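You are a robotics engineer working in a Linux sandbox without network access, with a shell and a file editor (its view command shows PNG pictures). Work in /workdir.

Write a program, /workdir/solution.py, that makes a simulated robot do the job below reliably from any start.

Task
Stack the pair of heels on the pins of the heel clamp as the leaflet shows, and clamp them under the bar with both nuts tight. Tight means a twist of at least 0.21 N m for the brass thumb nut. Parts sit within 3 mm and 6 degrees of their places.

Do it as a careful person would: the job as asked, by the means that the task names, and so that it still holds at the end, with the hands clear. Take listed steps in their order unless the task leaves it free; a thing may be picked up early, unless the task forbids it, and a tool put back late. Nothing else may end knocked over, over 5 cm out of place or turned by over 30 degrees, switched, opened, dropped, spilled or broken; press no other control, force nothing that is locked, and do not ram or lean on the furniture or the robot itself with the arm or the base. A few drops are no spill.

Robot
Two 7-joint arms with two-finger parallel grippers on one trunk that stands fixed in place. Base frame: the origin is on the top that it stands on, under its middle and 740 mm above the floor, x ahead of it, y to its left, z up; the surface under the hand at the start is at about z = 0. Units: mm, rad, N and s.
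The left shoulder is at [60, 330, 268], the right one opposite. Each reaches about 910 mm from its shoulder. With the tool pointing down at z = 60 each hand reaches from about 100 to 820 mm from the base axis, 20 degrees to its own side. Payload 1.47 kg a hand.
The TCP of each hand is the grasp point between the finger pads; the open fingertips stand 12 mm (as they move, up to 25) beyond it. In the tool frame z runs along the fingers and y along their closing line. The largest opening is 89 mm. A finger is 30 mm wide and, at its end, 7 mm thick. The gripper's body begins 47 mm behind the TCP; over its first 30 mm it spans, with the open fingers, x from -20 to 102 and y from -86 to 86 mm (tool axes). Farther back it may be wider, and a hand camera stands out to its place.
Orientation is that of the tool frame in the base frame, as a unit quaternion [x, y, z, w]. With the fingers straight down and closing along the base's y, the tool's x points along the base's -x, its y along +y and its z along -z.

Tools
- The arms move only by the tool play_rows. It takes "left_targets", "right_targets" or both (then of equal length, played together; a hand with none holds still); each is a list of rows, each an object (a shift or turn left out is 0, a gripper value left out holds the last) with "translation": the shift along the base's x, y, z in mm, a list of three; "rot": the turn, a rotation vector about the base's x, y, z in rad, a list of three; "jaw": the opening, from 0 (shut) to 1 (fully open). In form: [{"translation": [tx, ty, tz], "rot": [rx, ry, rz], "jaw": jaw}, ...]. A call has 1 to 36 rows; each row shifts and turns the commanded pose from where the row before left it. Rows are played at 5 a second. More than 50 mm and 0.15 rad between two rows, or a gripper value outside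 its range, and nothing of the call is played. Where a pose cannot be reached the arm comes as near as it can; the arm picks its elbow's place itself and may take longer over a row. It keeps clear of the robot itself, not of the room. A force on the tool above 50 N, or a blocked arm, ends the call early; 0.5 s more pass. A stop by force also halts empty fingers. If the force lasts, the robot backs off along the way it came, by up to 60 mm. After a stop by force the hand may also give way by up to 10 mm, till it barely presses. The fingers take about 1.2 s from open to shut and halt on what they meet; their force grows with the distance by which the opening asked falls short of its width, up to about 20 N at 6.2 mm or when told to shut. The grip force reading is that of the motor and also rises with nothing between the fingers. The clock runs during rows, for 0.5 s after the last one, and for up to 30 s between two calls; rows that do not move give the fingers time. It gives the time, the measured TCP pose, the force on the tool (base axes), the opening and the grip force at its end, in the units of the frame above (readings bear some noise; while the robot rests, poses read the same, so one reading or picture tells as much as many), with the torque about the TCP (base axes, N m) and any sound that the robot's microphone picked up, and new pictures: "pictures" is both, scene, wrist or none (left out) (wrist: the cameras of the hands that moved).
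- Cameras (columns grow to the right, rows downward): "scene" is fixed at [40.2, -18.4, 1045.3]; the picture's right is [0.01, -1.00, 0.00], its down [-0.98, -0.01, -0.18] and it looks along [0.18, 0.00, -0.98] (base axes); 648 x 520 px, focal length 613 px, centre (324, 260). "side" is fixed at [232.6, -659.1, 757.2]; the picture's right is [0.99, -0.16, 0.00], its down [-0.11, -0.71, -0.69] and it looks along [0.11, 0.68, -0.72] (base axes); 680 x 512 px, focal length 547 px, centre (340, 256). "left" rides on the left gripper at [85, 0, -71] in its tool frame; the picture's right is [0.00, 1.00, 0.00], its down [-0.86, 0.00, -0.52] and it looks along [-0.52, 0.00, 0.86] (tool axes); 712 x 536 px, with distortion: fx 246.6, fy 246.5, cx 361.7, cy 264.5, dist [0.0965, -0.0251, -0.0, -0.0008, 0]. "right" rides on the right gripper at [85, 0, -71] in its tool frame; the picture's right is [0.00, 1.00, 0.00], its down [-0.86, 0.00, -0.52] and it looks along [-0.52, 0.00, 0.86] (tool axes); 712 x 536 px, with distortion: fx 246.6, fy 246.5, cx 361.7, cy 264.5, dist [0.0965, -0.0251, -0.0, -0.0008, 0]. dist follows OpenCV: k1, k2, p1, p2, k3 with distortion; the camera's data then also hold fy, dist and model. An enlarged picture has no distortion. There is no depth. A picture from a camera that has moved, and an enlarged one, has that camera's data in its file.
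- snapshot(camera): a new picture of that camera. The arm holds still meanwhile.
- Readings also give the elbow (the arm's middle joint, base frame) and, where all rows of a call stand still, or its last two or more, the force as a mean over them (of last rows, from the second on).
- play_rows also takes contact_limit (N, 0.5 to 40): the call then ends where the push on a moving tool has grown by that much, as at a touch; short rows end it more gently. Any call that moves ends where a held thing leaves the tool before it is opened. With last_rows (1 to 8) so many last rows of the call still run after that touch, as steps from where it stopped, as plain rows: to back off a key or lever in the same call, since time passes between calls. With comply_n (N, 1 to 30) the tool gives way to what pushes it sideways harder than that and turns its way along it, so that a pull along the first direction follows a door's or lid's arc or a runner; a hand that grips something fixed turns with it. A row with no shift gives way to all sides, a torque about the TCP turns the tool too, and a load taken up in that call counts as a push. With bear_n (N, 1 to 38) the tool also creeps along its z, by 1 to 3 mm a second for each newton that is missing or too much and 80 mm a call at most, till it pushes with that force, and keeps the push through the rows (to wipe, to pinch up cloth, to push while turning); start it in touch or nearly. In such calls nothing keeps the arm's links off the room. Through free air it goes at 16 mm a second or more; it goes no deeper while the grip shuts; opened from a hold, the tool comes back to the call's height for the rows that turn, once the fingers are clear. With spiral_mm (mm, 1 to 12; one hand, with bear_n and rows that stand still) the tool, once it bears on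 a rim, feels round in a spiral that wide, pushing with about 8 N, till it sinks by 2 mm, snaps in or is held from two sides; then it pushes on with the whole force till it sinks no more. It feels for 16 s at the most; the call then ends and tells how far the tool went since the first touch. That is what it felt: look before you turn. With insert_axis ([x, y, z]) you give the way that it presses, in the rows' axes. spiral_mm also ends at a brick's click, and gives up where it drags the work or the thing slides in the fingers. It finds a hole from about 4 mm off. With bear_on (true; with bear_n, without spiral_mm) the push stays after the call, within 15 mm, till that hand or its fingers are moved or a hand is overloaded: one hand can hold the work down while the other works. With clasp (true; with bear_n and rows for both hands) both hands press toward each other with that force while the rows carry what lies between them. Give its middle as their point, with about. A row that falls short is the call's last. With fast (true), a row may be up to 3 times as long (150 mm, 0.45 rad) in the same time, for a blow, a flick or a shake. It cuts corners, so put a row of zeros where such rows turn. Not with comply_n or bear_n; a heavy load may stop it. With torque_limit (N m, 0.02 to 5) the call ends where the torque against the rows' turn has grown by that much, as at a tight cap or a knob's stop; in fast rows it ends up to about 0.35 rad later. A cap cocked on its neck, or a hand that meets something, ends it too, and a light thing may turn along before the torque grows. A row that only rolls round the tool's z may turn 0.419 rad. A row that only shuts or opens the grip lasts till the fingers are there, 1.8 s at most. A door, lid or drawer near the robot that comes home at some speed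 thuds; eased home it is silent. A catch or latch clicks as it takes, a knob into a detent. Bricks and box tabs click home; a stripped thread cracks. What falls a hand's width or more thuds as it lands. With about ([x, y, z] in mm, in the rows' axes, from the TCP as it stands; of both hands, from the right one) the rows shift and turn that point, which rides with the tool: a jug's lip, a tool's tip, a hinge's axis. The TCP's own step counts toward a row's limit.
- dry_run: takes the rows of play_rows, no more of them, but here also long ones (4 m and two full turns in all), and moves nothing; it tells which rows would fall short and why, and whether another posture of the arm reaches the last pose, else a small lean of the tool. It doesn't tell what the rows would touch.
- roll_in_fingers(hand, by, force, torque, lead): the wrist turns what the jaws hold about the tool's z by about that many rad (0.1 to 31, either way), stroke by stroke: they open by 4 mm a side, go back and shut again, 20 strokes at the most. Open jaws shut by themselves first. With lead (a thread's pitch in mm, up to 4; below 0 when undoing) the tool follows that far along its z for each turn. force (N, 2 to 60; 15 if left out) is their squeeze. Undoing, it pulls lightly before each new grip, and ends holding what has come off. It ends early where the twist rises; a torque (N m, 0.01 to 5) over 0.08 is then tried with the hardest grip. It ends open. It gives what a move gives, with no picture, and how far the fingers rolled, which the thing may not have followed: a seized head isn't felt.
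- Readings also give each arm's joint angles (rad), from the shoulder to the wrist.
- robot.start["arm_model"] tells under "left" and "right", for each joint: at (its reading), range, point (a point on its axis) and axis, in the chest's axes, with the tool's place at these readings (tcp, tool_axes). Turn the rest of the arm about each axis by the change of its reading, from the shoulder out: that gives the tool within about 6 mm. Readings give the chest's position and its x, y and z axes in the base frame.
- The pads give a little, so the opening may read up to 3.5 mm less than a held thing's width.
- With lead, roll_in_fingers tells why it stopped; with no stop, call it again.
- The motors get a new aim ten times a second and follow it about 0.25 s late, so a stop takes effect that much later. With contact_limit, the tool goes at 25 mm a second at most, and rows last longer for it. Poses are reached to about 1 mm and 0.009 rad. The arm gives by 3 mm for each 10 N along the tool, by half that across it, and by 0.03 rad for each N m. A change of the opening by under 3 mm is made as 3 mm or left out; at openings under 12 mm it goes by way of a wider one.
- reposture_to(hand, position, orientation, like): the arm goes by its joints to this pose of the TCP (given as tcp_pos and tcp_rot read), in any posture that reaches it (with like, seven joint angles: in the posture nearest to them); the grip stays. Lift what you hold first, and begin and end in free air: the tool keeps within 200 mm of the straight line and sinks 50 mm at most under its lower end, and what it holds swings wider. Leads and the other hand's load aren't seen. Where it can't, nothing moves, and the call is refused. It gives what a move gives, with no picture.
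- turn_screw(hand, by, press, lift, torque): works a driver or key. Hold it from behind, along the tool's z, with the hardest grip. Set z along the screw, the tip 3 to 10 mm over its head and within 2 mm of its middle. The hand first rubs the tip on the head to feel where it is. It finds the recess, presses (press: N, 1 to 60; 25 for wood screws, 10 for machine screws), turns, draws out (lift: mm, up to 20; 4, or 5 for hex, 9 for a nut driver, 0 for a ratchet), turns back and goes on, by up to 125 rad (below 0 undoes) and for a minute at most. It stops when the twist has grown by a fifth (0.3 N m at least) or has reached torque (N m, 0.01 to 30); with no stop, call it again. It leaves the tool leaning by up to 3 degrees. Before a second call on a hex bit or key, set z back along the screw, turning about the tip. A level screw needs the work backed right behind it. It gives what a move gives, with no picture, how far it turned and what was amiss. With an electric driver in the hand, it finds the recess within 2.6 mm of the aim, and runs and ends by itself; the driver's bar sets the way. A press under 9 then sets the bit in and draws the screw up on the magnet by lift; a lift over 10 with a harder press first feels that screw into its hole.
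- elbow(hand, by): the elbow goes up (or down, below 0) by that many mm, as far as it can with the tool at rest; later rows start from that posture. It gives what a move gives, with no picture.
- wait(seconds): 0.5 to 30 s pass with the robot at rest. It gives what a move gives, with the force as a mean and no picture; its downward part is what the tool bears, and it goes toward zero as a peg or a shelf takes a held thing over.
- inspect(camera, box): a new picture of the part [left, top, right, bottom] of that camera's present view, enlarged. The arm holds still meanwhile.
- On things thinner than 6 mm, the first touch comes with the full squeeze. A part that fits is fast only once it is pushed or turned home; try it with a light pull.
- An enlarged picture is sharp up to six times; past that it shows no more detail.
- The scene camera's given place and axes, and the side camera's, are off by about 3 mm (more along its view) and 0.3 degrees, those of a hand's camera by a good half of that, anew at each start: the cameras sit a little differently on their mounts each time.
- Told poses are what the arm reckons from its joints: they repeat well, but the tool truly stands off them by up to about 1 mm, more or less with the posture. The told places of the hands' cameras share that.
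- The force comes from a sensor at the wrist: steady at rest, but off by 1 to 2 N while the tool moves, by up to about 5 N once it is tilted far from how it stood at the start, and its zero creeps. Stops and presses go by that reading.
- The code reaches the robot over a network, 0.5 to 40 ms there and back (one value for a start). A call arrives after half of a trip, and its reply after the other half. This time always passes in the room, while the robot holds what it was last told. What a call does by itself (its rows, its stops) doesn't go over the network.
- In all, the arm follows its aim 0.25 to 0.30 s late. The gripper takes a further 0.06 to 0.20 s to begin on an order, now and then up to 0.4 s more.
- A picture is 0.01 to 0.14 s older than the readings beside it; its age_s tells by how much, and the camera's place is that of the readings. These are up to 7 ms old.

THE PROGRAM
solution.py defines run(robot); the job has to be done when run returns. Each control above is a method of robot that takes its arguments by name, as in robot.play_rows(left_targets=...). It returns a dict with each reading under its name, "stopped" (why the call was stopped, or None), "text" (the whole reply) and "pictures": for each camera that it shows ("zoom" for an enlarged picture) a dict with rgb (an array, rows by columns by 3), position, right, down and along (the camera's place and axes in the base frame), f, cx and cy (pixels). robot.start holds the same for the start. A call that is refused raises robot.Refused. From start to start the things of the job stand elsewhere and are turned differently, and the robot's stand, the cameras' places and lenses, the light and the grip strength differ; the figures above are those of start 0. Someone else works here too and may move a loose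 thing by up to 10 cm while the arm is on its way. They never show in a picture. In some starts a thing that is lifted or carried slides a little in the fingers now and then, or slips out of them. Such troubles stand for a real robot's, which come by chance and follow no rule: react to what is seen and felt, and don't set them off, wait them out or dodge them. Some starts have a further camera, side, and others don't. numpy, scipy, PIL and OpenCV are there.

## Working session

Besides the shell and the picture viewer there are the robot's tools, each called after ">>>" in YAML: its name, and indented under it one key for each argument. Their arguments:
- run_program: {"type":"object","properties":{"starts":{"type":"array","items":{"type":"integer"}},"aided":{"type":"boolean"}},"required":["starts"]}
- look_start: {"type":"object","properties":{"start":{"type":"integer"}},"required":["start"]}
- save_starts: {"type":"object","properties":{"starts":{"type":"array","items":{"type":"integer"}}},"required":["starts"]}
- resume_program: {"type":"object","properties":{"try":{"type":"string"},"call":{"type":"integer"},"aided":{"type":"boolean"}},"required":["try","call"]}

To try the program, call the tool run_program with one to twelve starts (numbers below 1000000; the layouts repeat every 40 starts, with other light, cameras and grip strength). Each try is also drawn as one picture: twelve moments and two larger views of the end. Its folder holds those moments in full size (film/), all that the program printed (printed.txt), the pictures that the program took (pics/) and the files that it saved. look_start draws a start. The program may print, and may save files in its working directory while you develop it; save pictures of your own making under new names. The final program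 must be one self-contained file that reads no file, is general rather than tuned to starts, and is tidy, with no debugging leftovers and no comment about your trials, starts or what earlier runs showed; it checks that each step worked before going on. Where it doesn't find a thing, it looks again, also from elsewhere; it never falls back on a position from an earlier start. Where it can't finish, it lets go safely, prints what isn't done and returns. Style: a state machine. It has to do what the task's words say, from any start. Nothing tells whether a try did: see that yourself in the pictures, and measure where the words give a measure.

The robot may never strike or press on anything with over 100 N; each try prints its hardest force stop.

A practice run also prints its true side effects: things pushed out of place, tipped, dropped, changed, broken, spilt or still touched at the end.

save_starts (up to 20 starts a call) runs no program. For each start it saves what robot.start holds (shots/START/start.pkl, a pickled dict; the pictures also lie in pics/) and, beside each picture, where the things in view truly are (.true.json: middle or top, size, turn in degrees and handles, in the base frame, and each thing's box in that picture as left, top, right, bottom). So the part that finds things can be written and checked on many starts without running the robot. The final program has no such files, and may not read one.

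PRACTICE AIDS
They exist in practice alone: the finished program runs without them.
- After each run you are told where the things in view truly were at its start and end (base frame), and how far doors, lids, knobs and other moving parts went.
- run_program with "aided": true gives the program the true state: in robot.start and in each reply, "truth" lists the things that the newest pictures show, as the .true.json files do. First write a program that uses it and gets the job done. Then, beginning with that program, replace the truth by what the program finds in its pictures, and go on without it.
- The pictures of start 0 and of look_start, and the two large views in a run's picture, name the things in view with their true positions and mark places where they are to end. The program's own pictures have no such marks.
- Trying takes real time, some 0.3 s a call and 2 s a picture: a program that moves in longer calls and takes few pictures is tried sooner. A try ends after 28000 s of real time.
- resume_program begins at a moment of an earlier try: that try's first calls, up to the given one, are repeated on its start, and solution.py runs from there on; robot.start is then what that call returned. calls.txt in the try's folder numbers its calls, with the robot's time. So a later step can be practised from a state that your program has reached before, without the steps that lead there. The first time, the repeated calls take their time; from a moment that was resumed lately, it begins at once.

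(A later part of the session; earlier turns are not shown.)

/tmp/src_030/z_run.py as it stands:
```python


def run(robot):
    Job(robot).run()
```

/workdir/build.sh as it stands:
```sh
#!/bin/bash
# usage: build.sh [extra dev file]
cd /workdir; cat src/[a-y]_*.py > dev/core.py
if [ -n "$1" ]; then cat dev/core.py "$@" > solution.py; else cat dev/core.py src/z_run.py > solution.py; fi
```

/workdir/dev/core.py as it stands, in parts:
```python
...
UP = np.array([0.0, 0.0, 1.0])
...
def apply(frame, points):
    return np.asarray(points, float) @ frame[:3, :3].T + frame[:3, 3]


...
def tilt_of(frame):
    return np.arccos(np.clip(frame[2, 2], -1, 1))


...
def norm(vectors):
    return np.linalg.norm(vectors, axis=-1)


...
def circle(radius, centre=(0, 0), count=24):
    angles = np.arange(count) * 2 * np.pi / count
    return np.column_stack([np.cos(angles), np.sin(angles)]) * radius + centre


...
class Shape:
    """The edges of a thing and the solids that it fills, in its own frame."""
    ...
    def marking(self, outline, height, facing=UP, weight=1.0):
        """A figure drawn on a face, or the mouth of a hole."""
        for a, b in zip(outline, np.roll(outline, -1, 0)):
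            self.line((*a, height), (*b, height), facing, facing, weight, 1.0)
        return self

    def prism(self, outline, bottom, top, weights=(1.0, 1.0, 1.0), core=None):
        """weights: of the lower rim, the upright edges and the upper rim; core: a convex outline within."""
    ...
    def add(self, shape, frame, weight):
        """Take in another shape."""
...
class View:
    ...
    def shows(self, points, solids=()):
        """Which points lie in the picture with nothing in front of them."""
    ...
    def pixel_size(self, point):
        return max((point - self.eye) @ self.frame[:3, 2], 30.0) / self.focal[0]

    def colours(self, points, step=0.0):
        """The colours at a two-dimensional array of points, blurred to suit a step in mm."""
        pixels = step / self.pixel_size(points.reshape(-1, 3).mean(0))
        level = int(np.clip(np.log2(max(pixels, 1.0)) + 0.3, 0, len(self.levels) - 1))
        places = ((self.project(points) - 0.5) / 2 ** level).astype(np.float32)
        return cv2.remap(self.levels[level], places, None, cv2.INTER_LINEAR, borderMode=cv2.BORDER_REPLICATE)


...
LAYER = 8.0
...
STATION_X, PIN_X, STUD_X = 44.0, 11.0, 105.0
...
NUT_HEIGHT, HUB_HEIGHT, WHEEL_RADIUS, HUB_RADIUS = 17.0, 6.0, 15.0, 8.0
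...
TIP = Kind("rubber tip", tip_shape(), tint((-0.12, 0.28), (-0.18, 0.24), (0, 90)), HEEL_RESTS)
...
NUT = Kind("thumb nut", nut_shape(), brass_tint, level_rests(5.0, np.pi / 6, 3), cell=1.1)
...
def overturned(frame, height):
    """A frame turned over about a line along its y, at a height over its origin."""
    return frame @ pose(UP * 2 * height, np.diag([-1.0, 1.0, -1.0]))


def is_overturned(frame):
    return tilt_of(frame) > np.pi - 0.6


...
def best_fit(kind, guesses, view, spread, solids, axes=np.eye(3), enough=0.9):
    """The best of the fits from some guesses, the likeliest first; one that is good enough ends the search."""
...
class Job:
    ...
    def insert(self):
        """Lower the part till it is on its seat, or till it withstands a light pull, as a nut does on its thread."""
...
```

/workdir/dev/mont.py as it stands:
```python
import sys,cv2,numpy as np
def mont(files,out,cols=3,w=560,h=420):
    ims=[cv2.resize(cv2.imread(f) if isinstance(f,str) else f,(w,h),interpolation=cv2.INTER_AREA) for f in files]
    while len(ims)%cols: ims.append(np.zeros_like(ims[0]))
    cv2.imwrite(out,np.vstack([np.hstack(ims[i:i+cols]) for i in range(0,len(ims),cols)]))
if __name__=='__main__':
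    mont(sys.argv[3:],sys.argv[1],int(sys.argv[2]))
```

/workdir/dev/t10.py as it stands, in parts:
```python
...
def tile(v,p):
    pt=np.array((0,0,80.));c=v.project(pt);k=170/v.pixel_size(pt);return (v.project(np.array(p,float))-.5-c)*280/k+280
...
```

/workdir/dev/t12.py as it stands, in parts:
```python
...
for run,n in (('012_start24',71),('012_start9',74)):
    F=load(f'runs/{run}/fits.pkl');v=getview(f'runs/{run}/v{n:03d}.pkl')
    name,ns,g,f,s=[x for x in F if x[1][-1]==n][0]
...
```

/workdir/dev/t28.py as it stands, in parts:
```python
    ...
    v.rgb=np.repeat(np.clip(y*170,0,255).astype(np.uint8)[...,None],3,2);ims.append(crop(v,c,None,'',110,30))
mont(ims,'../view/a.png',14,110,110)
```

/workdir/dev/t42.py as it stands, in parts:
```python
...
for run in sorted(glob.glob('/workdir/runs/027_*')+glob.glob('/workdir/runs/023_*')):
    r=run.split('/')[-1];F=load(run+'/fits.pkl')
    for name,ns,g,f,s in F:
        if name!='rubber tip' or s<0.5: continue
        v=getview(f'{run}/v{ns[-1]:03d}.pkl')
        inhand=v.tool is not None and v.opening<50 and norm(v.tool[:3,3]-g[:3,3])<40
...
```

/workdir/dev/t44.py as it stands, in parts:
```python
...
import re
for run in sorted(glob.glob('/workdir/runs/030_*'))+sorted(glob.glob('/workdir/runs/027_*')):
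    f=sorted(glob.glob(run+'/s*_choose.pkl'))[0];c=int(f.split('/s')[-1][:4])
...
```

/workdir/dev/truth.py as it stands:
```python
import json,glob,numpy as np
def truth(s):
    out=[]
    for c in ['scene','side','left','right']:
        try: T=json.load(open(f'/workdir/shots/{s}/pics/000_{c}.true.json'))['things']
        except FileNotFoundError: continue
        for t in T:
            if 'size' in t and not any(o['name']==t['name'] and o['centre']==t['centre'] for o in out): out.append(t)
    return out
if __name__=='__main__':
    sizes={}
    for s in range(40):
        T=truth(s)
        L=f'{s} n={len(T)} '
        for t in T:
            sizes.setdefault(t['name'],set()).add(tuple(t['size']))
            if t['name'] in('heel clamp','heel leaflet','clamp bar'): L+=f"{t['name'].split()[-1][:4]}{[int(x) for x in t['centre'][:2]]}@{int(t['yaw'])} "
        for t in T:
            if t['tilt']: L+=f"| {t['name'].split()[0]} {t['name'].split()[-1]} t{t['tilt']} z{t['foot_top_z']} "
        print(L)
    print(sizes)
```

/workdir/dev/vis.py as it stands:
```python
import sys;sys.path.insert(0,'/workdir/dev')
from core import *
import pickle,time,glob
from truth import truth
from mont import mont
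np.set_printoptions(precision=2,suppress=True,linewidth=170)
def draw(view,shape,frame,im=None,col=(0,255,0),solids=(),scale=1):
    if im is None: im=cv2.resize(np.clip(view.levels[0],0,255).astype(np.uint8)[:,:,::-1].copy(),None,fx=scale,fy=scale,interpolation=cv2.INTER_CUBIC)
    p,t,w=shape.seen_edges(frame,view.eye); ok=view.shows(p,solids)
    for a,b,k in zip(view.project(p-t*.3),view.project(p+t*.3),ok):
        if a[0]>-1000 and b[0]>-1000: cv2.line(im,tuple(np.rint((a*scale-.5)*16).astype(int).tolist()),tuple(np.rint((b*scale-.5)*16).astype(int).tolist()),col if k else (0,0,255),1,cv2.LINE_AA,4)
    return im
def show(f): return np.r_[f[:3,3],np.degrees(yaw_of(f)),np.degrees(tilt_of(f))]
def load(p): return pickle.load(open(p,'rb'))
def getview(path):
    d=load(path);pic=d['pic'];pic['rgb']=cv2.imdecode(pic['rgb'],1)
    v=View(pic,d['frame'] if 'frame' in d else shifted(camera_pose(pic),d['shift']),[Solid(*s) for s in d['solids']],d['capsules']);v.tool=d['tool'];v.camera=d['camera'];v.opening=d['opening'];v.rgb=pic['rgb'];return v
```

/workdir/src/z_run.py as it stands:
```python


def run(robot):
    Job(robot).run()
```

```bash
cd /workdir; sed -n '/== examine/,$p' runs/031_start83/log.txt | cut -c1-250 | head -120
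```

```text
== examine c29 t42.5 cpu39 rubber tip right grip0.0 cost1.0
   c30 t53.0 repo r   -> [375.0, -463.2, 132.3] F[0.1, 0.0, -0.3] T[0.0, 0.01, 0.01] o88.8 g0.0 
   c31 t55.1 play r n1 d[0. 0. 0.] r[0. 0. 0.] jaw62  -> [375.1, -463.1, 132.3] F[0.2, 0.0, 0.1] T[0.0, 0.01, 0.0] o62.0 g0.1 
   fit rubber tip v[29] [ 374.79 -464.32    8.33  -82.54    0.26] sup0.96 seen1.00 moved[0.6  0.29 0.13] 0.5
   c33 t56.5 play r n3 d[  0.07  -1.17 -61.56] r[ 0.1  0.  -0.4]  -> [374.3, -465.4, 70.6] F[0.0, 0.0, 0.3] T[0.0, 0.01, 0.01] o62.0 g0.0 
   fit rubber tip v[30] [ 374.75 -464.65    8.03  -82.43    0.23] sup0.95 seen1.00 moved[-0.04 -0.33 -0.3 ] 0.1
== grasp c34 t56.5 cpu40 rubber tip 
   c35 t57.5 play r n1 d[-0.09 -0.26 -4.3 ] r[-0.1 -0.   0.1]  -> [374.1, -465.2, 66.6] F[-0.4, -0.1, 0.0] T[0.01, -0.06, 0.0] o62.0 g0.0 
   c36 t60.4 play r n12 d[ -0.13  -0.02 -34.  ] r[ 0.  0. -0.] {'contact_limit': 5.0} -> [374.6, -465.4, 33.0] F[-0.3, 0.0, 0.2] T[0.01, -0.03, 0.01] o62.0 g0.0 
   c37 t62.3 play r n1 d[0. 0. 0.] r[0. 0. 0.] jaw0  -> [374.7, -465.4, 33.4] F[-0.5, 0.1, 0.6] T[-0.02, -0.06, 0.01] o46.0 g25.6 
   c38 t63.0 play r n1 d[ 0.  0. 10.] r[-0.  0.  0.]  -> [374.4, -465.1, 43.3] F[-0.1, 0.1, -0.3] T[0.0, -0.03, 0.01] o46.0 g25.2 
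   c39 t65.0 play r n7 d[ 0.31  0.03 78.07] r[-0.  0. -0.]  -> [374.1, -465.4, 122.0] F[-0.2, 0.2, 0.3] T[-0.04, -0.04, 0.01] o46.0 g25.4 
   c40 t67.3 repo r   -> [379.2, -198.2, 177.5] F[-0.5, 0.2, 0.2] T[-0.08, -0.06, -0.06] o46.0 g26.0 
   c41 t69.1 repo r   -> [290.1, -20.7, 230.3] F[0.0, 0.0, 0.7] T[-0.15, 0.01, -0.03] o46.0 g25.8 
== hand_over c41 t69.1 cpu40 rubber tip 
   fit assembly v[31] [ 290.74    4.53  231.04 -126.12   90.  ] sup0.92 seen0.77 moved[0.76 0.82 0.73] 0.24
   fit assembly v[31] [ 290.74    4.53  231.04 -126.11   89.99] sup0.92 seen0.77 moved[0.76 0.82 0.73] 0.25
   fit assembly v[31] [ 290.75    4.55  231.05 -126.11   90.01] sup0.92 seen0.77 moved[0.02 0.02 0.01] 0.02
   fit rubber tip v[31] [ 290.75    4.55  231.05 -126.11   90.01] sup0.92 seen0.77 moved[0.77 0.84 0.74] 0.3
   c43 t72.3 repo l   -> [368.4, -40.4, 396.8] F[0.2, 0.5, 0.2] T[-0.09, 0.04, -0.01] o88.8 g0.1 
   c44 t74.9 repo l   -> [380.2, -265.6, 472.1] F[-0.6, 0.1, -2.5] T[-0.28, -0.23, 0.08] o88.8 g0.1 
   c45 t77.1 repo l   -> [468.8, -33.7, 388.5] F[-1.4, 0.1, -3.6] T[-0.46, -0.22, 0.2] o88.8 g0.1 
   c46 t79.0 repo l   -> [439.8, 89.6, 586.4] F[-2.4, 0.4, -3.5] T[-0.33, -0.16, 0.22] o88.8 g0.0 
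   c47 t80.7 repo l   -> [390.7, 27.7, 500.1] F[-2.1, -0.1, -3.6] T[-0.46, -0.19, 0.28] o88.8 g0.0 
   c48 t83.5 repo l   -> [288.4, 122.5, 232.5] F[-2.7, -0.2, -3.3] T[-0.49, 0.01, 0.42] o88.8 g0.0 
   c49 t84.8 play l n1 d[0. 0. 0.] r[0. 0. 0.] jaw58  -> [288.4, 122.5, 232.4] F[-2.6, -0.2, -3.2] T[-0.48, 0.01, 0.4] o58.0 g0.0 
   c50 t86.0 play l n3 d[  0.48 -66.32  -0.25] r[-0.1 -0.3  0.1]  -> [288.6, 56.1, 231.6] F[-2.5, -0.1, -3.4] T[-0.51, 0.01, 0.38] o58.0 g0.1 
   c51 t88.9 play l n12 d[  0.17 -34.    -0.  ] r[-0. -0.  0.] {'contact_limit': 5.0} -> [288.9, 21.5, 231.6] F[-2.4, 0.1, -3.2] T[-0.49, 0.01, 0.36] o58.0 g0.1 
   c52 t90.8 play l n1 d[0. 0. 0.] r[0. 0. 0.] jaw0  -> [289.0, 22.5, 231.7] F[-2.8, 0.2, -3.1] T[-0.5, -0.02, 0.44] o42.4 g28.1 
   c53 t91.9 play r n1 d[0. 0. 0.] r[0. 0. 0.] jaw62  -> [290.4, -21.1, 230.1] F[-0.2, 0.4, 0.7] T[-0.13, 0.01, -0.05] o62.0 g0.2 
   c54 t94.3 play r n9 d[   0.51 -100.     -0.06] r[0. 0. 0.]  -> [290.4, -120.9, 229.7] F[-0.1, 0.2, 0.6] T[-0.12, 0.0, -0.03] o62.0 g0.1 
== carry c54 t94.3 cpu42 rubber tip 
   c55 t97.8 repo r   -> [234.8, -90.4, 355.3] F[-0.4, 0.5, 0.9] T[-0.09, -0.16, 0.04] o62.0 g0.1 
   c56 t99.5 repo r   -> [367.4, -345.8, 475.1] F[0.0, 0.2, 0.4] T[-0.04, -0.05, 0.03] o62.0 g0.0 
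   c57 t101.9 repo l   -> [326.6, -228.8, 215.6] F[-1.9, -0.3, -2.6] T[-0.33, -0.1, 0.27] o42.0 g26.9 
   c58 t103.6 repo l   -> [419.3, -347.5, 265.5] F[-0.7, -0.1, -2.0] T[-0.17, -0.15, 0.07] o42.0 g26.7 
   c59 t105.3 repo l   -> [378.4, -226.0, 120.5] F[-0.2, -0.1, 0.0] T[0.01, -0.03, -0.01] o42.0 g27.1 
== set_down c59 t105.3 cpu45 rubber tip 
   fit assembly v[32] [ 380.47 -224.18  102.27  -65.25  178.94] sup0.89 seen0.81 moved[ 0.53  0.57 -0.58] 0.95
   fit assembly v[32] [ 380.47 -224.18  102.28  -65.17  178.94] sup0.89 seen0.81 moved[ 0.53  0.57 -0.58] 0.95
   fit assembly v[32] [ 380.47 -224.18  102.27  -64.57  178.93] sup0.89 seen0.81 moved[-0. -0. -0.] 0.02
   fit rubber tip v[32] [ 380.47 -224.18  102.27  -64.57  178.93] sup0.89 seen0.81 moved[ 0.52  0.57 -0.58] 1.0
   c61 t109.3 play l n16 d[ -0.    -0.19 -75.56] r[-0.2 -0.2  0.1] {'contact_limit': 6.0} -> [377.7, -226.2, 45.3] F[0.3, 0.4, 0.1] T[-0.06, 0.04, 0.0] o42.0 g26.3 
   c62 t111.8 play l n9 d[  0.   0. -21.] r[-0. -0.  0.] {'contact_limit': 4.0} -> [378.1, -226.8, 26.6] F[-0.1, 0.4, 0.6] T[-0.05, -0.01, 0.0] o42.0 g26.6 stopped in row 9 (left hand): the force on the tool changed by as much as was asked; the comma
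   c63 t113.0 play l n1 d[0. 0. 0.] r[0. 0. 0.] jaw52  -> [378.1, -226.8, 26.5] F[-0.1, 0.6, 0.4] T[-0.08, -0.01, 0.01] o52.4 g0.1 
   c64 t115.1 play l n8 d[ 0.    0.   89.95] r[0. 0. 0.]  -> [378.7, -226.0, 116.4] F[0.1, 0.1, -0.1] T[-0.01, 0.02, 0.0] o52.4 g0.1 
OVERTURNED rubber tip [ 380.29 -225.11    8.37   18.43  180.  ]
== check c64 t115.1 cpu45 rubber tip 
   fit rubber tip v[33] [ 381.05 -224.14    7.96  171.82  179.78] sup0.91 seen1.00 moved[ 0.75  0.97 -0.41] 2.5
   c66 t117.5 repo l   -> [421.4, 32.0, 343.4] F[0.1, 0.7, 0.8] T[-0.13, 0.0, 0.03] o52.4 g0.1 
   c67 t119.8 repo l   -> [367.3, 346.1, 474.7] F[-0.4, -0.2, 0.0] T[0.03, -0.05, -0.01] o52.4 g0.0 
   c68 t121.9 repo r   -> [381.1, -223.4, 230.1] F[0.2, -0.3, 0.1] T[0.05, 0.01, 0.01] o62.0 g0.1 
FAR rubber tip 34
   fit rubber tip v[35] [ 379.96 -225.81    8.39  141.77  179.7 ] sup0.93 seen1.00 moved[-1.09 -1.67  0.43] 0.1
   c71 t124.3 repo r   -> [380.1, -155.9, 300.0] F[-0.1, -0.1, -0.1] T[0.02, -0.02, 0.0] o62.0 g0.0 
FAR rubber tip 36
   fit rubber tip v[37] [ 380.37 -225.78    8.36  133.14  179.91] sup0.97 seen1.00 moved[ 0.42  0.03 -0.03] 0.2
== examine c73 t124.3 cpu48 rubber tip right grip0.0 cost0.9
   c74 t128.2 repo r   -> [380.4, -226.1, 125.2] F[-0.3, -0.1, 0.1] T[0.01, -0.06, 0.0] o62.0 g0.0 
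   c75 t129.0 play r n1 d[0. 0. 0.] r[0. 0. 0.] jaw62  -> [380.4, -226.3, 125.2] F[-0.2, -0.3, 0.0] T[0.05, -0.02, 0.01] o62.0 g0.1 
   fit rubber tip v[38] [ 379.94 -225.27    8.12  141.86  179.89] sup0.97 seen1.00 moved[-0.44  0.51 -0.25] 0.2
   c77 t130.4 play r n3 d[ -0.54   0.75 -61.97] r[ 0.4 -0.2  0.4]  -> [380.1, -224.5, 63.3] F[-0.4, 0.1, 0.0] T[-0.01, -0.07, 0.0] o62.0 g0.1 
   fit rubber tip v[39] [ 379.64 -225.25    7.97  170.32  179.87] sup0.95 seen1.00 moved[-0.3   0.02 -0.15] 0.1
== grasp c78 t130.4 cpu48 rubber tip 
   c79 t131.5 play r n1 d[-0.28  0.   -4.15] r[ 0.   0.  -0.1]  -> [379.4, -224.8, 59.4] F[0.0, 0.0, -0.1] T[0.0, -0.02, 0.0] o62.0 g0.0 
   c80 t134.4 play r n12 d[  0.04   0.06 -34.  ] r[ 0. -0. -0.] {'contact_limit': 5.0} -> [379.7, -224.8, 26.0] F[-0.1, 0.0, 0.3] T[0.0, -0.02, 0.01] o62.0 g0.1 
   c81 t136.3 play r n1 d[0. 0. 0.] r[0. 0. 0.] jaw0  -> [379.6, -224.8, 26.1] F[-0.3, -0.1, 0.6] T[0.01, -0.02, 0.0] o46.0 g25.3 
   c82 t137.1 play r n1 d[ 0.  0. 10.] r[0. 0. 0.]  -> [379.6, -224.9, 36.1] F[0.0, -0.3, -0.1] T[0.04, -0.01, 0.0] o46.0 g25.5 
   c83 t139.2 play r n8 d[-0.1  -0.16 85.4 ] r[0. 0. 0.]  -> [379.5, -224.8, 121.0] F[-0.1, -0.1, -0.1] T[0.02, -0.03, 0.0] o46.0 g25.3 
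== carry c83 t139.2 cpu48 rubber tip 
   c84 t141.7 repo r   -> [307.0, -95.7, 174.1] F[-0.4, 0.2, 0.2] T[-0.08, -0.09, -0.04] o46.0 g25.0 
   c85 t143.5 repo r   -> [290.0, -21.3, 229.7] F[0.0, -0.1, 0.3] T[-0.11, 0.01, -0.03] o46.0 g25.6 
== hand_over c85 t143.5 cpu49 rubber tip 
   fit assembly v[40] [289.64  -3.39 228.91 -55.48  89.98] sup0.93 seen0.77 moved[-0.37  0.79 -0.71] 0.30
   fit assembly v[40] [289.64  -3.39 228.91 -55.48  89.98] sup0.93 seen0.77 moved[-0.37  0.79 -0.71] 0.30
   fit assembly v[40] [289.64  -3.38 228.9  -55.48  89.99] sup0.93 seen0.77 moved[-0.    0.02 -0.01] 0.02
   fit rubber tip v[40] [289.64  -3.38 228.9  -55.48  89.99] sup0.93 seen0.77 moved[-0.37  0.81 -0.72] 0.3
   c87 t146.3 repo l   -> [287.7, 121.9, 229.9] F[-2.1, 0.2, -3.2] T[-0.47, 0.03, 0.32] o52.4 g0.1 
   c88 t147.7 play l n1 d[0. 0. 0.] r[0. 0. 0.] jaw58  -> [287.6, 121.8, 229.7] F[-2.2, 0.1, -2.9] T[-0.43, 0.03, 0.34] o58.4 g0.1 
   c89 t148.8 play l n3 d[  0.34 -66.33   0.14] r[ 0.1 -0.1  0.1]  -> [288.0, 55.6, 230.4] F[-2.5, 0.2, -3.2] T[-0.48, 0.02, 0.4] o58.4 g0.2 
   c90 t151.8 play l n12 d[ -0.03 -34.    -0.01] r[-0.  0.  0.] {'contact_limit': 5.0} -> [288.1, 21.7, 230.0] F[-2.5, 0.0, -3.4] T[-0.51, 0.02, 0.37] o58.4 g0.0 
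   c91 t153.7 play l n1 d[0. 0. 0.] r[0. 0. 0.] jaw0  -> [288.0, 21.7, 229.9] F[-3.3, 0.3, -3.1] T[-0.41, 0.03, 0.53] o42.4 g28.0 
   c92 t154.9 play r n1 d[0. 0. 0.] r[0. 0. 0.] jaw62  -> [289.8, -21.0, 230.4] F[-0.1, 0.1, 0.4] T[-0.08, 0.0, -0.03] o62.0 g0.0 
   c93 t157.2 play r n9 d[  -0.07 -100.      0.44] r[0. 0. 0.]  -> [289.6, -121.4, 229.8] F[-0.1, 0.5, 1.0] T[-0.16, 0.0, -0.03] o62.0 g0.1 
   fit assembly v[41] [289.62  -3.61 229.45 -54.63  90.26] sup0.89 seen0.82 moved[-0.3  -0.18  0.41] 0.88
   fit assembly v[41] [289.62  -3.6  229.44 -54.6   90.27] sup0.89 seen0.84 moved[-0.3  -0.17  0.4 ] 0.91
   fit assembly v[41] [289.63  -3.6  229.45 -54.58  90.28] sup0.89 seen0.84 moved[0.01 0.   0.  ] 0.02
   fit rubber tip v[41] [289.63  -3.6  229.45 -54.58  90.28] sup0.89 seen0.84 moved[-0.29 -0.17  0.41] 0.9
== carry c94 t157.2 cpu49 rubber tip 
   c95 t160.8 repo r   -> [227.3, -94.8, 374.3] F[-0.1, 0.5, 0.5] T[-0.07, -0.1, 0.06] o62.0 g0.1 
   c96 t162.7 repo r   -> [368.1, -345.5, 475.1] F[0.2, 0.0, 0.2] T[-0.01, -0.01, 0.02] o62.0 g0.0 
   c97 t165.4 repo l   -> [220.1, -97.1, 291.0] F[-1.7, 0.0, -1.1] T[-0.07, -0.08, 0.14] o42.0 g27.1 
   c98 t167.9 repo l   -> [380.2, -206.7, 120.6] F[-0.3, 0.4, -0.1] T[-0.07, -0.04, 0.01] o42.0 g26.7 
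== set_down c98 t167.9 cpu51 rubber tip 
   fit assembly v[42] [ 380.66 -203.67   96.74   -7.63    2.23] sup0.24 seen0.84 moved[0.48 1.66 1.26] 2.68
   fit assembly v[42] [ 380.79 -201.1    95.16   -7.47    0.88] sup0.84 seen0.82 moved[ 0.62  4.23 -0.33] 1.47
   fit assembly v[42] [ 380.8  -201.08   95.17   -7.41    0.87] sup0.84 seen0.82 moved[0.   0.01 0.02] 0.06
   fit rubber tip v[42] [ 380.8  -201.08   95.17   -7.41    0.87] sup0.84 seen0.82 moved[ 0.63  4.24 -0.31] 1.5
== check c99 t167.9 cpu52 rubber tip 
   fit rubber tip v[43] [ 379.08 -198.97   98.01   -5.23    2.89] sup0.54 seen0.69 moved[-1.72  2.12  2.84] 4.3
!! Setback the rubber tip is not where it was let go
Traceback (most recent call last):
  File "solution.py", line 2299, in run
    overturn(job,kind);back(job)
                       ~~~~^^^^^
  File "solution.py", line 2293, in back
    job.aside=True;job.carry();job.set_down();job.setbacks=0;job.check()
                                                             ~~~~~~~~~^^
  File "solution.py", line 2246, in g
    try:return f(self,*a)
               ~^^^^^^^^^
  File "solution.py", line 2025, in check
    raise Setback(f"the {self.part.kind.name} is not where it was let go")
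<run_path>.Setback: the rubber tip is not where it was let go
```

```bash
cd /workdir; sed -n '/== examine/,$p' runs/031_start100/log.txt | grep -v "^   c.* repo" | grep -E "==|fit|OVER|FAR|BACK|!!|stopped|refus|Error" | cut -c1-150 | head -120
```

```text
== examine c27 t40.3 cpu36 rubber tip left grip0.0 cost1.0
   fit rubber tip v[27] [ 306.79 -101.06    8.13 -176.15    0.11] sup0.94 seen1.00 moved[ 0.17 -0.22 -0.43] 0.2
   fit rubber tip v[28] [ 306.97 -100.92    8.02 -176.16    0.16] sup0.93 seen1.00 moved[ 0.17  0.14 -0.11] 0.1
== grasp c33 t55.7 cpu37 rubber tip 
== hand_over c40 t68.4 cpu37 rubber tip 
   fit assembly v[29] [291.16  -4.69 231.7  -53.57  88.27] sup0.38 seen0.79 moved[ 0.89 -1.67  1.6 ] 1.88
   fit assembly v[29] [287.88  -3.09 226.66 -53.68  88.99] sup0.95 seen0.77 moved[-2.4  -0.08 -3.44] 1.24
   fit assembly v[29] [287.83  -3.02 226.62 -53.89  88.97] sup0.95 seen0.79 moved[-0.04  0.08 -0.04] 0.16
   fit rubber tip v[29] [287.83  -3.02 226.62 -53.89  88.97] sup0.95 seen0.79 moved[-2.44 -0.   -3.48] 1.3
   refused reposture_to was refused: it found no way there; nothing moved
== carry c53 t91.6 cpu39 rubber tip 
== set_down c58 t102.1 cpu41 rubber tip 
   fit assembly v[30] [ 300.76  -90.52  101.65 -120.99  179.27] sup0.88 seen0.84 moved[ 0.69 -0.27 -1.51] 2.30
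   fit assembly v[30] [ 300.76  -90.52  101.64 -120.39  179.26] sup0.88 seen0.84 moved[ 0.68 -0.27 -1.52] 2.30
   fit assembly v[30] [ 300.77  -90.52  101.65 -120.86  179.24] sup0.88 seen0.84 moved[0.01 0.   0.  ] 0.05
   fit rubber tip v[30] [ 300.77  -90.52  101.65 -120.86  179.24] sup0.88 seen0.84 moved[ 0.69 -0.27 -1.51] 2.4
   c61 t108.2 play r n9 d[  0.   0. -21.] r[ 0. -0. -0.] {'contact_limit': 4.0} -> [298.5, -88.4, 35.3] F[0.0, -0.2, 0.8] T[0.0, 0.0, 0.01] o42.2 g26.
OVERTURNED rubber tip [300.68 -89.99  16.14 108.43 180.  ]
== check c63 t111.4 cpu41 rubber tip 
   fit rubber tip v[31] [300.87 -90.08  16.18  -1.48 179.32] sup0.90 seen1.00 moved[ 0.19 -0.1   0.04] 0.7
FAR rubber tip 32
   fit rubber tip v[33] [300.97 -89.82  16.47  84.17 179.71] sup0.91 seen1.00 moved[0.11 0.27 0.29] 0.5
FAR rubber tip 34
   fit rubber tip v[35] [ 300.11  -90.29   16.27 -176.66  179.73] sup0.91 seen1.00 moved[-0.86 -0.47 -0.2 ] 0.3
== examine c70 t115.5 cpu43 rubber tip right grip0.0 cost0.8
   fit rubber tip v[36] [300.97 -90.11  16.6  -36.28 179.89] sup0.96 seen1.00 moved[0.86 0.18 0.33] 0.3
   fit rubber tip v[37] [ 300.87  -89.9    16.71 -123.42  179.97] sup0.95 seen1.00 moved[-0.11  0.21  0.1 ] 0.1
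== grasp c75 t120.6 cpu44 rubber tip 
== carry c80 t129.3 cpu44 rubber tip 
== hand_over c82 t133.6 cpu44 rubber tip 
   fit assembly v[38] [290.4   -4.19 229.48  53.32  90.7 ] sup0.92 seen0.77 moved[ 0.19 -0.2  -0.59] 0.92
   fit assembly v[38] [290.4   -4.18 229.49  53.33  90.69] sup0.92 seen0.77 moved[ 0.19 -0.19 -0.58] 0.90
   fit assembly v[38] [290.41  -4.2  229.47  53.32  90.7 ] sup0.92 seen0.77 moved[ 0.01 -0.03 -0.02] 0.05
   fit rubber tip v[38] [290.41  -4.2  229.47  53.32  90.7 ] sup0.92 seen0.77 moved[ 0.2  -0.22 -0.6 ] 0.9
   fit assembly v[39] [290.32  -4.84 228.99  53.09  90.14] sup0.92 seen0.84 moved[-0.5  -0.8  -0.58] 0.85
   fit assembly v[39] [290.31  -4.83 228.99  53.07  90.14] sup0.92 seen0.84 moved[-0.51 -0.79 -0.59] 0.85
   fit assembly v[39] [290.33  -4.85 228.99  53.11  90.12] sup0.92 seen0.84 moved[ 0.01 -0.02  0.  ] 0.03
   fit rubber tip v[39] [290.33  -4.85 228.99  53.11  90.12] sup0.92 seen0.84 moved[-0.49 -0.81 -0.59] 0.9
== carry c92 t148.1 cpu45 rubber tip 
== set_down c96 t156.7 cpu47 rubber tip 
   fit assembly v[40] [300.32 -90.01  96.15   7.29   0.03] sup0.90 seen0.84 moved[-0.02  0.14  0.01] 0.15
   fit assembly v[40] [300.32 -90.01  96.15   7.29   0.04] sup0.90 seen0.84 moved[-0.02  0.14  0.01] 0.16
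   fit assembly v[40] [300.32 -90.01  96.15   7.29   0.04] sup0.90 seen0.84 moved[-0.  0.  0.] 0.01
   fit rubber tip v[40] [300.32 -90.01  96.15   7.29   0.04] sup0.90 seen0.84 moved[-0.02  0.14  0.01] 0.2
== check c101 t165.8 cpu47 rubber tip 
   fit rubber tip v[41] [300.05 -89.71   8.23   7.25   0.08] sup0.94 seen1.00 moved[-0.04  0.48  0.58] 0.1
BACK rubber tip [300.05 -89.71   8.23   7.25   0.08]
== examine c102 t165.8 cpu49 thumb nut left grip1.8 cost2.6
   fit thumb nut v[42] [ 323.5  -192.44    8.53   18.7     0.08] sup0.87 seen1.00 moved[0.13 0.26 0.04] 0.3
   fit thumb nut v[42] [ 323.5  -192.46    8.49   18.66    0.08] sup0.87 seen1.00 moved[-0.   -0.02 -0.04] 0.1
   fit thumb nut v[43] [ 323.41 -192.57    8.08   18.29    0.36] sup0.86 seen1.00 moved[-0.1  -0.1  -0.42] 0.5
   fit thumb nut v[43] [ 323.4  -192.57    8.07   18.28    0.37] sup0.86 seen1.00 moved[-0. -0. -0.] 0.0
== grasp c107 t174.3 cpu55 thumb nut 
== hand_over c114 t188.9 cpu55 thumb nut 
   fit thumb nut v[44] [286.75 -14.59 225.76  83.87  84.61] sup0.83 seen0.75 moved[-3.37 -2.47 -4.31] 9.6
== carry c128 t212.8 cpu57 thumb nut 
== set_down c134 t224.3 cpu59 thumb nut 
   fit thumb nut v[45] [ 379.48 -110.27  113.09  178.87  179.57] sup0.80 seen0.61 moved[-0.01  0.27  0.78] 0.7
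OVERTURNED thumb nut [ 380.18 -109.66   25.79  -90.    180.  ]
== check c139 t233.6 cpu59 thumb nut 
   fit thumb nut v[46] [ 380.14 -109.8    26.07 -144.64  179.77] sup0.65 seen1.00 moved[-0.04 -0.14  0.28] 0.2
FAR thumb nut 47
   fit thumb nut v[48] [ 380.77 -110.03   26.44   64.15  179.72] sup0.66 seen1.00 moved[ 0.63 -0.23  0.37] 0.5
FAR thumb nut 49
   fit thumb nut v[50] [ 379.74 -109.52   26.54  -47.92  179.89] sup0.61 seen1.00 moved[-1.03  0.51  0.11] 0.5
== examine c146 t239.2 cpu62 thumb nut right grip0.0 cost0.9
   fit thumb nut v[51] [ 380.21 -109.93   26.53  170.48  179.7 ] sup0.65 seen1.00 moved[-0.56  0.1   0.1 ] 0.5
   fit thumb nut v[52] [ 380.2  -109.94   25.79   -1.06  179.75] sup0.65 seen1.00 moved[-0.01 -0.01 -0.75] 0.4
== grasp c151 t244.8 cpu62 thumb nut 
== carry c156 t252.7 cpu62 thumb nut 
== hand_over c158 t256.8 cpu63 thumb nut 
   fit thumb nut v[53] [289.37  -1.06 229.29 133.87  89.72] sup0.78 seen0.58 moved[-0.43  0.05 -0.66] 5.1
   fit thumb nut v[54] [288.42  -1.07 228.81 133.09  90.16] sup0.85 seen1.00 moved[-1.33 -0.84 -0.7 ] 0.8
== carry c167 t270.1 cpu64 thumb nut 
== set_down c171 t279.4 cpu66 thumb nut 
   fit thumb nut v[55] [359.66 150.12  95.95  87.41   0.33] sup0.85 seen1.00 moved[0.06 0.11 0.03] 0.3
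== check c176 t289.5 cpu66 thumb nut 
   fit thumb nut v[56] [360.13 150.11   0.67  87.24   0.06] sup0.86 seen1.00 moved[-0.29  0.23  0.41] 0.1
   fit thumb nut v[56] [360.13 150.11   0.67  87.24   0.06] sup0.86 seen1.00 moved[-0. -0. -0.] 0.0
BACK thumb nut [360.13 150.11   0.67  87.24   0.06]
```

```bash
cd /workdir; python3 - <<'EOF'
import sys;sys.path.insert(0,'dev')
from vis import *
ims=[]
for run,ns in (('031_start83',(29,30,38,39,35)),('031_start100',(27,28,36,37,33)),('031_start100',(42,43,51,52,48))):
    for n in ns:
        im=getview(f'runs/{run}/v{n:03d}.pkl').rgb[:,:,::-1].copy();cv2.putText(im,f'{run[-3:]} {n}',(5,35),0,1.2,(255,255,0),2);ims.append(im)
mont(ims,'view/a.png',5,400,300)
EOF
```

```text
(no output)
```

View /workdir/view/a.png

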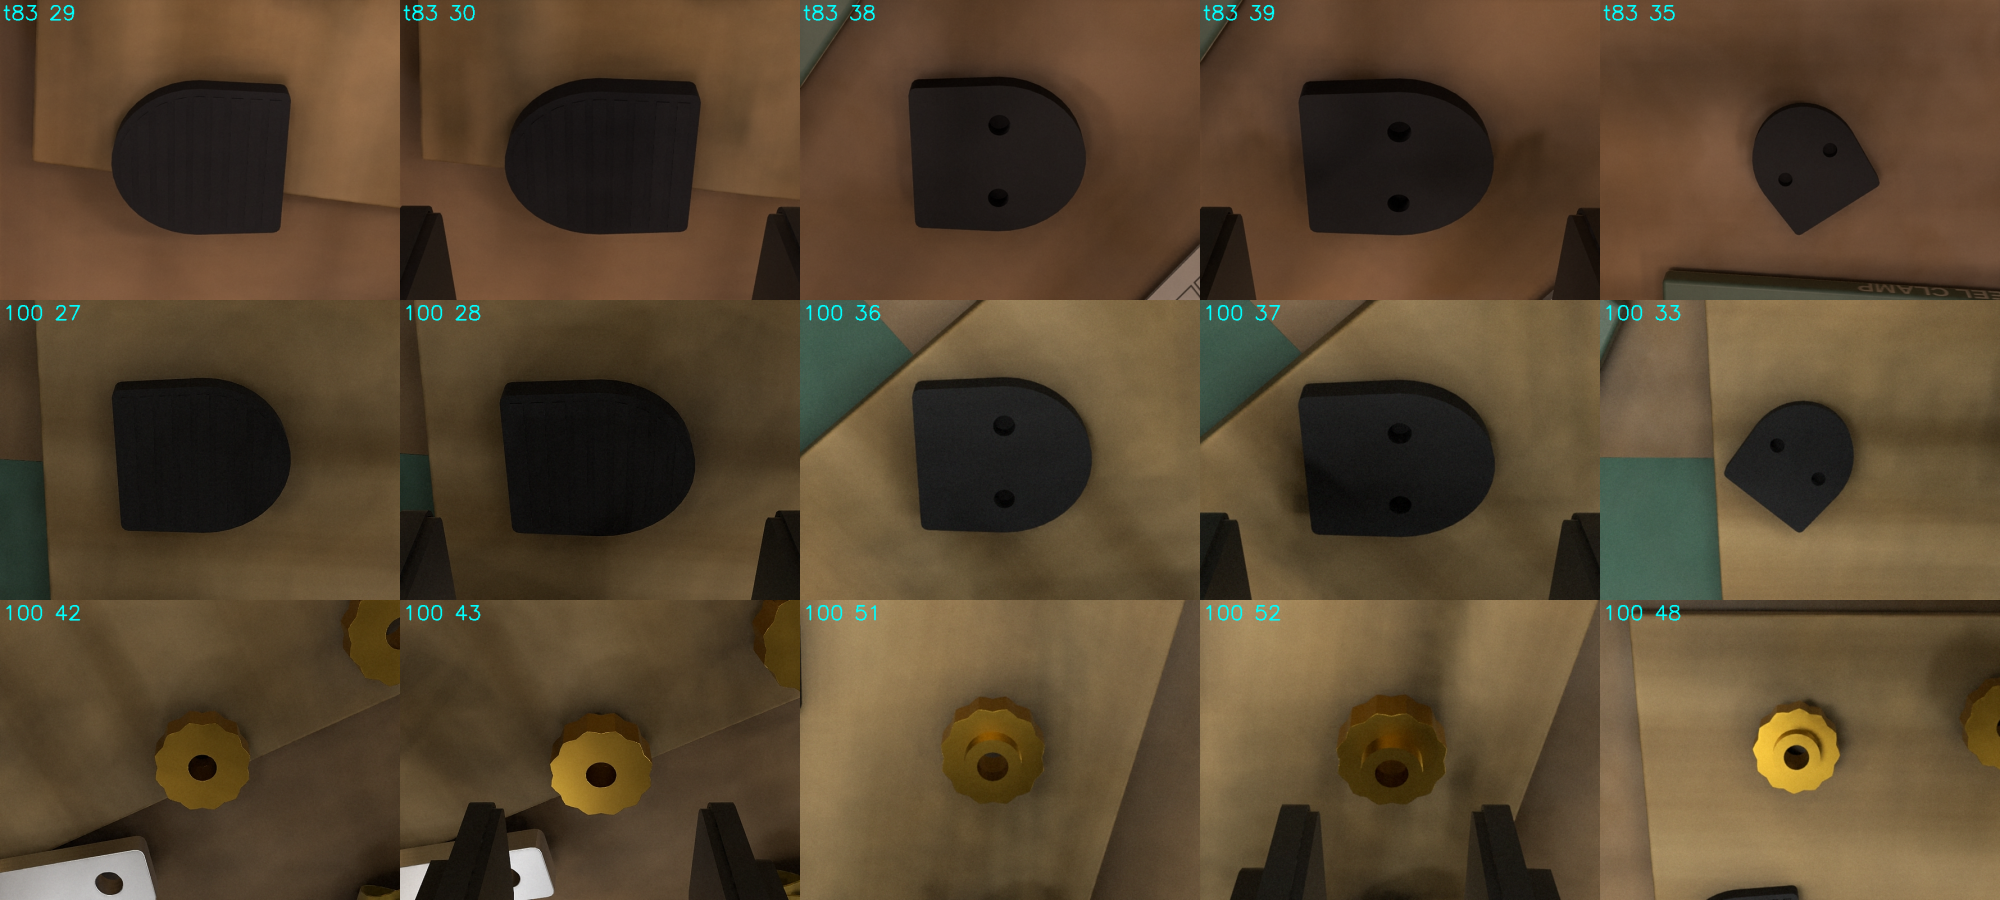

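```bash
cd /workdir; ./build.sh dev/rec.py src/z_run.py; cat > dev/t46.py <<'EOF'
from vis import *
def hole_ratio(view,frame):
    out=[]
    for side in (1,-1):
        rings=np.array([np.c_[circle(r,(side*PIN_X,0),16),np.full(16,LAYER-.35)] for r in (1.2,2.3,4.5,6.0)])
        pts=apply(frame,rings)
        if not view.shows(pts.reshape(-1,3)).all(): out.append(np.nan);continue
        b=view.colours(pts,0.8).sum(-1)+6
        out.append(b[:2].mean()/np.median(b[2:]))
    return np.array(out)
R=[]
for run in sorted(glob.glob('runs/030_*')+glob.glob('runs/027_*')+glob.glob('runs/031_*')):
    for name,ns,g,f,s in load(run+'/fits.pkl'):
        if name!='rubber tip' or s<.62 or f[2,3]>42:continue
        v=getview(f'{run}/v{ns[-1]:03d}.pkl');ov=is_overturned(f)
        r=hole_ratio(v,overturned(f,3.65) if ov else f)
        R.append((run[5:],ns[-1],ov,r,v.pixel_size(f[:3,3]),v.colours(apply(f,TIP.middle)[None,None],3).sum()))
up=np.array([r[3] for r in R if not r[2]]);print(len(up),np.nanpercentile(up,[0,1,5,50,95,100]),np.isnan(up).mean(),np.nanpercentile(np.nanmax(up,1),[0,1,5]))
for r in sorted([r for r in R if not r[2]],key=lambda r:np.nanmin(np.r_[r[3],9]))[:5]:print(r)
print('bright',np.percentile([r[5] for r in R],[0,5,50,95]))
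for r in R:
    if r[2]:print(r)
EOF
python3 dev/t46.py 2>&1 | sed 's/np.float..//g;s/np.//g' | cut -c1-150
cat > dev/t47.py <<'EOF'
from vis import *
import core
def nut2(w):
    star = circle(1.0) * np.tile([WHEEL_RADIUS, 13.85], 12)[:, None]
    shape = Shape().prism(star, HUB_HEIGHT, NUT_HEIGHT, (1.0, 0.5, 1.0), core=circle(14.0))
    shape.prism(circle(HUB_RADIUS), 0, HUB_HEIGHT, w)
    return replace(NUT,shape=shape.marking(circle(4.4, count=16), NUT_HEIGHT).marking(circle(4.4, count=16), 0, -UP))
sp=(6,6,6,.15,.15,.15)
Ks=[NUT,nut2((.3,.6,.3))]
for run in sorted(glob.glob('runs/031_*')+glob.glob('runs/030_*')[:4]):
    done=set()
    for name,ns,g,f,s in load(run+'/fits.pkl'):
        if name!='thumb nut' or s<.55 or f[2,3]>42 or ns[-1] in done or .5<tilt_of(f)<2.5:continue
        done.add(ns[-1]);v=getview(f'{run}/v{ns[-1]:03d}.pkl')
        L=f'{run[5:]} {ns[-1]} {"OVER" if is_overturned(f) else "up  "} d{norm(v.eye-f[:3,3]):.0f}'
        for K in Ks:
            a=best_fit(K,[f],v,sp,());b=best_fit(K,[overturned(f,11.5)],v,sp,())
            L+=f' | true {a.support:.2f} false {b.support:.2f} t{np.degrees(tilt_of(b.frame)):.0f}'
        print(L)
EOF
python3 dev/t47.py
```

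```text
216 [0.91 0.94 0.96 0.99 1.02 1.06] 0.0 [0.95 0.97 0.98]
('030_start214', 71, False_, array([1.  , 0.91], dtype=float32), (0.15071576921367866), (85.41301))
('030_start211', 82, False_, array([0.93, 0.98], dtype=float32), (0.14897475983902825), (112.35713))
('030_start211', 81, False_, array([0.93, 0.98], dtype=float32), (0.14063800055667977), (106.91354))
('030_start208', 85, False_, array([0.99, 0.94], dtype=float32), (0.14877075387312455), (77.337036))
('027_start194', 81, False_, array([0.94, 0.99], dtype=float32), (0.1510975613042297), (36.804142))
bright [ 36.8   53.98 102.6  154.32]
('031_start100', 31, True_, array([0.41, 0.36], dtype=float32), (0.1625953949293693), (80.24507))
('031_start100', 33, True_, array([0.49, 0.47], dtype=float32), (0.2310263130428204), (85.957275))
('031_start100', 35, True_, array([0.39, 0.41], dtype=float32), (0.2547368047263155), (69.73006))
('031_start100', 36, True_, array([0.39, 0.46], dtype=float32), (0.15366584560483673), (85.92668))
('031_start100', 37, True_, array([0.28, 0.38], dtype=float32), (0.14193924495163568), (69.072815))
('031_start83', 33, True_, array([0.3 , 0.25], dtype=float32), (0.1603719986673128), (75.268036))
('031_start83', 35, True_, array([0.49, 0.49], dtype=float32), (0.23068378681600435), (93.40671))
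('031_start83', 37, True_, array([0.31, 0.31], dtype=float32), (0.2578857921147985), (80.59917))
('031_start83', 38, True_, array([0.3 , 0.38], dtype=float32), (0.15482138706420476), (86.210464))
('031_start83', 39, True_, array([0.22, 0.3 ], dtype=float32), (0.1422554941547009), (76.188705))
030_start208 12 up   d395 | true 0.83 false 0.39 t179 | true 0.83 false 0.47 t179
030_start208 112 up   d218 | true 0.84 false 0.39 t179 | true 0.84 false 0.48 t179
030_start208 113 up   d163 | true 0.88 false 0.41 t179 | true 0.88 false 0.50 t179
030_start208 133 up   d220 | true 0.85 false 0.59 t171 | true 0.85 false 0.78 t171
030_start208 134 up   d215 | true 0.88 false 0.43 t179 | true 0.88 false 0.50 t180
030_start208 135 up   d162 | true 0.84 false 0.40 t179 | true 0.84 false 0.48 t179
030_start214 13 up   d361 | true 0.96 false 0.63 t177 | true 0.96 false 0.84 t177
030_start214 14 up   d380 | true 0.83 false 0.42 t179 | true 0.83 false 0.55 t171
030_start214 97 up   d215 | true 0.81 false 0.39 t180 | true 0.81 false 0.46 t179
030_start214 98 up   d159 | true 0.84 false 0.41 t180 | true 0.84 false 0.48 t180
030_start214 115 up   d214 | true 0.86 false 0.38 t179 | true 0.86 false 0.48 t180
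030_start214 116 up   d160 | true 0.86 false 0.44 t179 | true 0.86 false 0.49 t179
030_start215 14 up   d374 | true 0.85 false 0.40 t174 | true 0.85 false 0.49 t174
030_start215 15 up   d377 | true 0.85 false 0.39 t179 | true 0.85 false 0.48 t179
030_start215 98 up   d217 | true 0.82 false 0.40 t179 | true 0.82 false 0.50 t179
030_start215 99 up   d162 | true 0.83 false 0.40 t179 | true 0.83 false 0.46 t179
030_start215 116 up   d216 | true 0.80 false 0.39 t179 | true 0.80 false 0.46 t180
030_start215 117 up   d161 | true 0.77 false 0.41 t179 | true 0.79 false 0.48 t179
030_start219 12 up   d371 | true 0.84 false 0.42 t174 | true 0.84 false 0.52 t174
030_start219 94 up   d214 | true 0.83 false 0.38 t179 | true 0.83 false 0.46 t180
030_start219 95 up   d160 | true 0.86 false 0.39 t180 | true 0.86 false 0.47 t180
030_start219 120 up   d220 | true 0.93 false 0.62 t177 | true 0.93 false 0.83 t177
030_start219 121 up   d214 | true 0.86 false 0.37 t179 | true 0.86 false 0.46 t179
030_start219 122 up   d159 | true 0.89 false 0.44 t180 | true 0.89 false 0.52 t179
031_start100 13 up   d361 | true 0.97 false 0.64 t178 | true 0.97 false 0.85 t178
031_start100 14 up   d370 | true 0.81 false 0.43 t174 | true 0.81 false 0.51 t174
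031_start100 42 up   d218 | true 0.87 false 0.41 t179 | true 0.87 false 0.49 t179
031_start100 43 up   d165 | true 0.86 false 0.43 t179 | true 0.86 false 0.50 t179
031_start100 46 OVER d185 | true 0.65 false 0.65 t1 | true 0.71 false 0.65 t1
031_start100 48 OVER d288 | true 0.66 false 0.62 t1 | true 0.74 false 0.62 t1
031_start100 50 OVER d375 | true 0.61 false 0.52 t1 | true 0.65 false 0.52 t1
031_start100 51 OVER d209 | true 0.66 false 0.60 t1 | true 0.72 false 0.60 t1
031_start100 52 OVER d156 | true 0.65 false 0.64 t0 | true 0.72 false 0.64 t0
031_start100 56 up   d204 | true 0.86 false 0.38 t178 | true 0.86 false 0.51 t179
031_start83 13 up   d370 | true 0.92 false 0.54 t169 | true 0.92 false 0.73 t169
031_start83 14 up   d372 | true 0.80 false 0.50 t168 | true 0.80 false 0.66 t168
```

```bash
cd /workdir; cat > dev/t47.py <<'EOF'
from vis import *
import core
def nut2(w,h):
    star = circle(1.0) * np.tile([WHEEL_RADIUS, 13.85], 12)[:, None]
    shape = Shape().prism(star, HUB_HEIGHT, NUT_HEIGHT, (1.0, 0.5, 1.0), core=circle(14.0))
    shape.prism(circle(HUB_RADIUS), 0, HUB_HEIGHT, w)
    return replace(NUT,shape=shape.marking(circle(4.4, count=16), NUT_HEIGHT,weight=h).marking(circle(4.4, count=16), 0, -UP,weight=h))
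sp=(6,6,6,.15,.15,.15)
Ks=[NUT,nut2((.3,.6,.3),1),nut2((.3,.6,.3),2),nut2((.3,.8,.6),2),nut2((.2,.8,.6),3)]
R={'up':[],'over':[],'fallen':[],'stud':[]}
for run in sorted(glob.glob('runs/031_*')+glob.glob('runs/030_*')):
    done=set()
    for name,ns,g,f,s in load(run+'/fits.pkl')[::-1]:
        if name!='thumb nut' or s<.55 or ns[-1] in done or f[2,3]>70 or (f[2,3]>42 and ns[-1]%6):continue
        done.add(ns[-1]);v=getview(f'{run}/v{ns[-1]:03d}.pkl');row=[]
        for K in Ks:
            a=best_fit(K,[f],v,sp,());b=best_fit(K,[overturned(a.frame,11.5)],v,sp,())
            row.append((a.support,b.support,norm(a.frame[:2,3]-f[:2,3]),a.frame[2,3]-f[2,3]))
        R['stud' if f[2,3]>42 else 'over' if is_overturned(f) else 'fallen' if tilt_of(f)>.5 else 'up'].append(row)
for k,r in R.items():
    r=np.array(r);print(k,len(r))
    for i in range(len(Ks)):print('  ',i,'true',np.percentile(r[:,i,0],[0,10,50]),'margin',np.percentile(r[:,i,0]-r[:,i,1],[0,10,50]),'dxy',np.percentile(r[:,i,2],[50,95]),'dz',np.percentile(r[:,i,3],[5,50,95]))
EOF
python3 dev/t47.py
```

```text
up 90
   0 true [0.74 0.8  0.84] margin [0.21 0.38 0.44] dxy [0.   0.11] dz [-0.03 -0.    0.04]
   1 true [0.74 0.8  0.84] margin [0.06 0.22 0.36] dxy [0.   0.11] dz [-0.04 -0.    0.04]
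   2 true [0.79 0.84 0.87] margin [0.02 0.2  0.45] dxy [0.01 0.11] dz [-0.05  0.01  0.22]
   3 true [0.79 0.84 0.87] margin [0.02 0.2  0.47] dxy [0.01 0.11] dz [-0.05  0.01  0.22]
   4 true [0.81 0.86 0.9 ] margin [-0.04  0.15  0.47] dxy [0.03 0.1 ] dz [-0.13  0.02  0.44]
over 5
   0 true [0.61 0.62 0.65] margin [0.01 0.01 0.04] dxy [0. 0.] dz [-0.01  0.    0.01]
   1 true [0.65 0.68 0.72] margin [0.06 0.07 0.11] dxy [0.01 0.02] dz [-0.03 -0.02  0.01]
   2 true [0.71 0.73 0.76] margin [0.17 0.19 0.22] dxy [0.05 0.13] dz [-0.27 -0.08 -0.05]
   3 true [0.69 0.72 0.75] margin [0.16 0.18 0.21] dxy [0.05 0.09] dz [-0.22 -0.08 -0.02]
   4 true [0.74 0.76 0.79] margin [0.22 0.23 0.23] dxy [0.08 0.18] dz [-0.44 -0.14 -0.07]
fallen 15
   0 true [0.7  0.74 0.83] margin [0.26 0.31 0.4 ] dxy [0.01 0.1 ] dz [-0.04 -0.    0.06]
   1 true [0.7  0.74 0.83] margin [0.13 0.22 0.27] dxy [0.01 0.27] dz [-0.09 -0.    0.42]
   2 true [0.68 0.76 0.83] margin [0.09 0.24 0.34] dxy [0.03 0.25] dz [-0.14 -0.01  0.34]
   3 true [0.68 0.75 0.82] margin [0.09 0.24 0.34] dxy [0.03 0.24] dz [-0.17 -0.01  0.32]
   4 true [0.66 0.76 0.82] margin [0.05 0.23 0.39] dxy [0.04 0.33] dz [-0.28 -0.03  0.4 ]
stud 73
   0 true [0.82 0.84 0.87] margin [0.38 0.41 0.45] dxy [0.01 0.05] dz [-0.02  0.    0.02]
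   1 true [0.82 0.84 0.87] margin [0.32 0.35 0.38] dxy [0.01 0.06] dz [-0.03 -0.    0.02]
   2 true [0.85 0.87 0.9 ] margin [0.43 0.45 0.5 ] dxy [0.02 0.07] dz [-0.04 -0.    0.03]
   3 true [0.85 0.87 0.9 ] margin [0.44 0.48 0.52] dxy [0.02 0.07] dz [-0.04 -0.    0.03]
   4 true [0.87 0.89 0.91] margin [0.41 0.53 0.59] dxy [0.02 0.07] dz [-0.05 -0.01  0.04]
```

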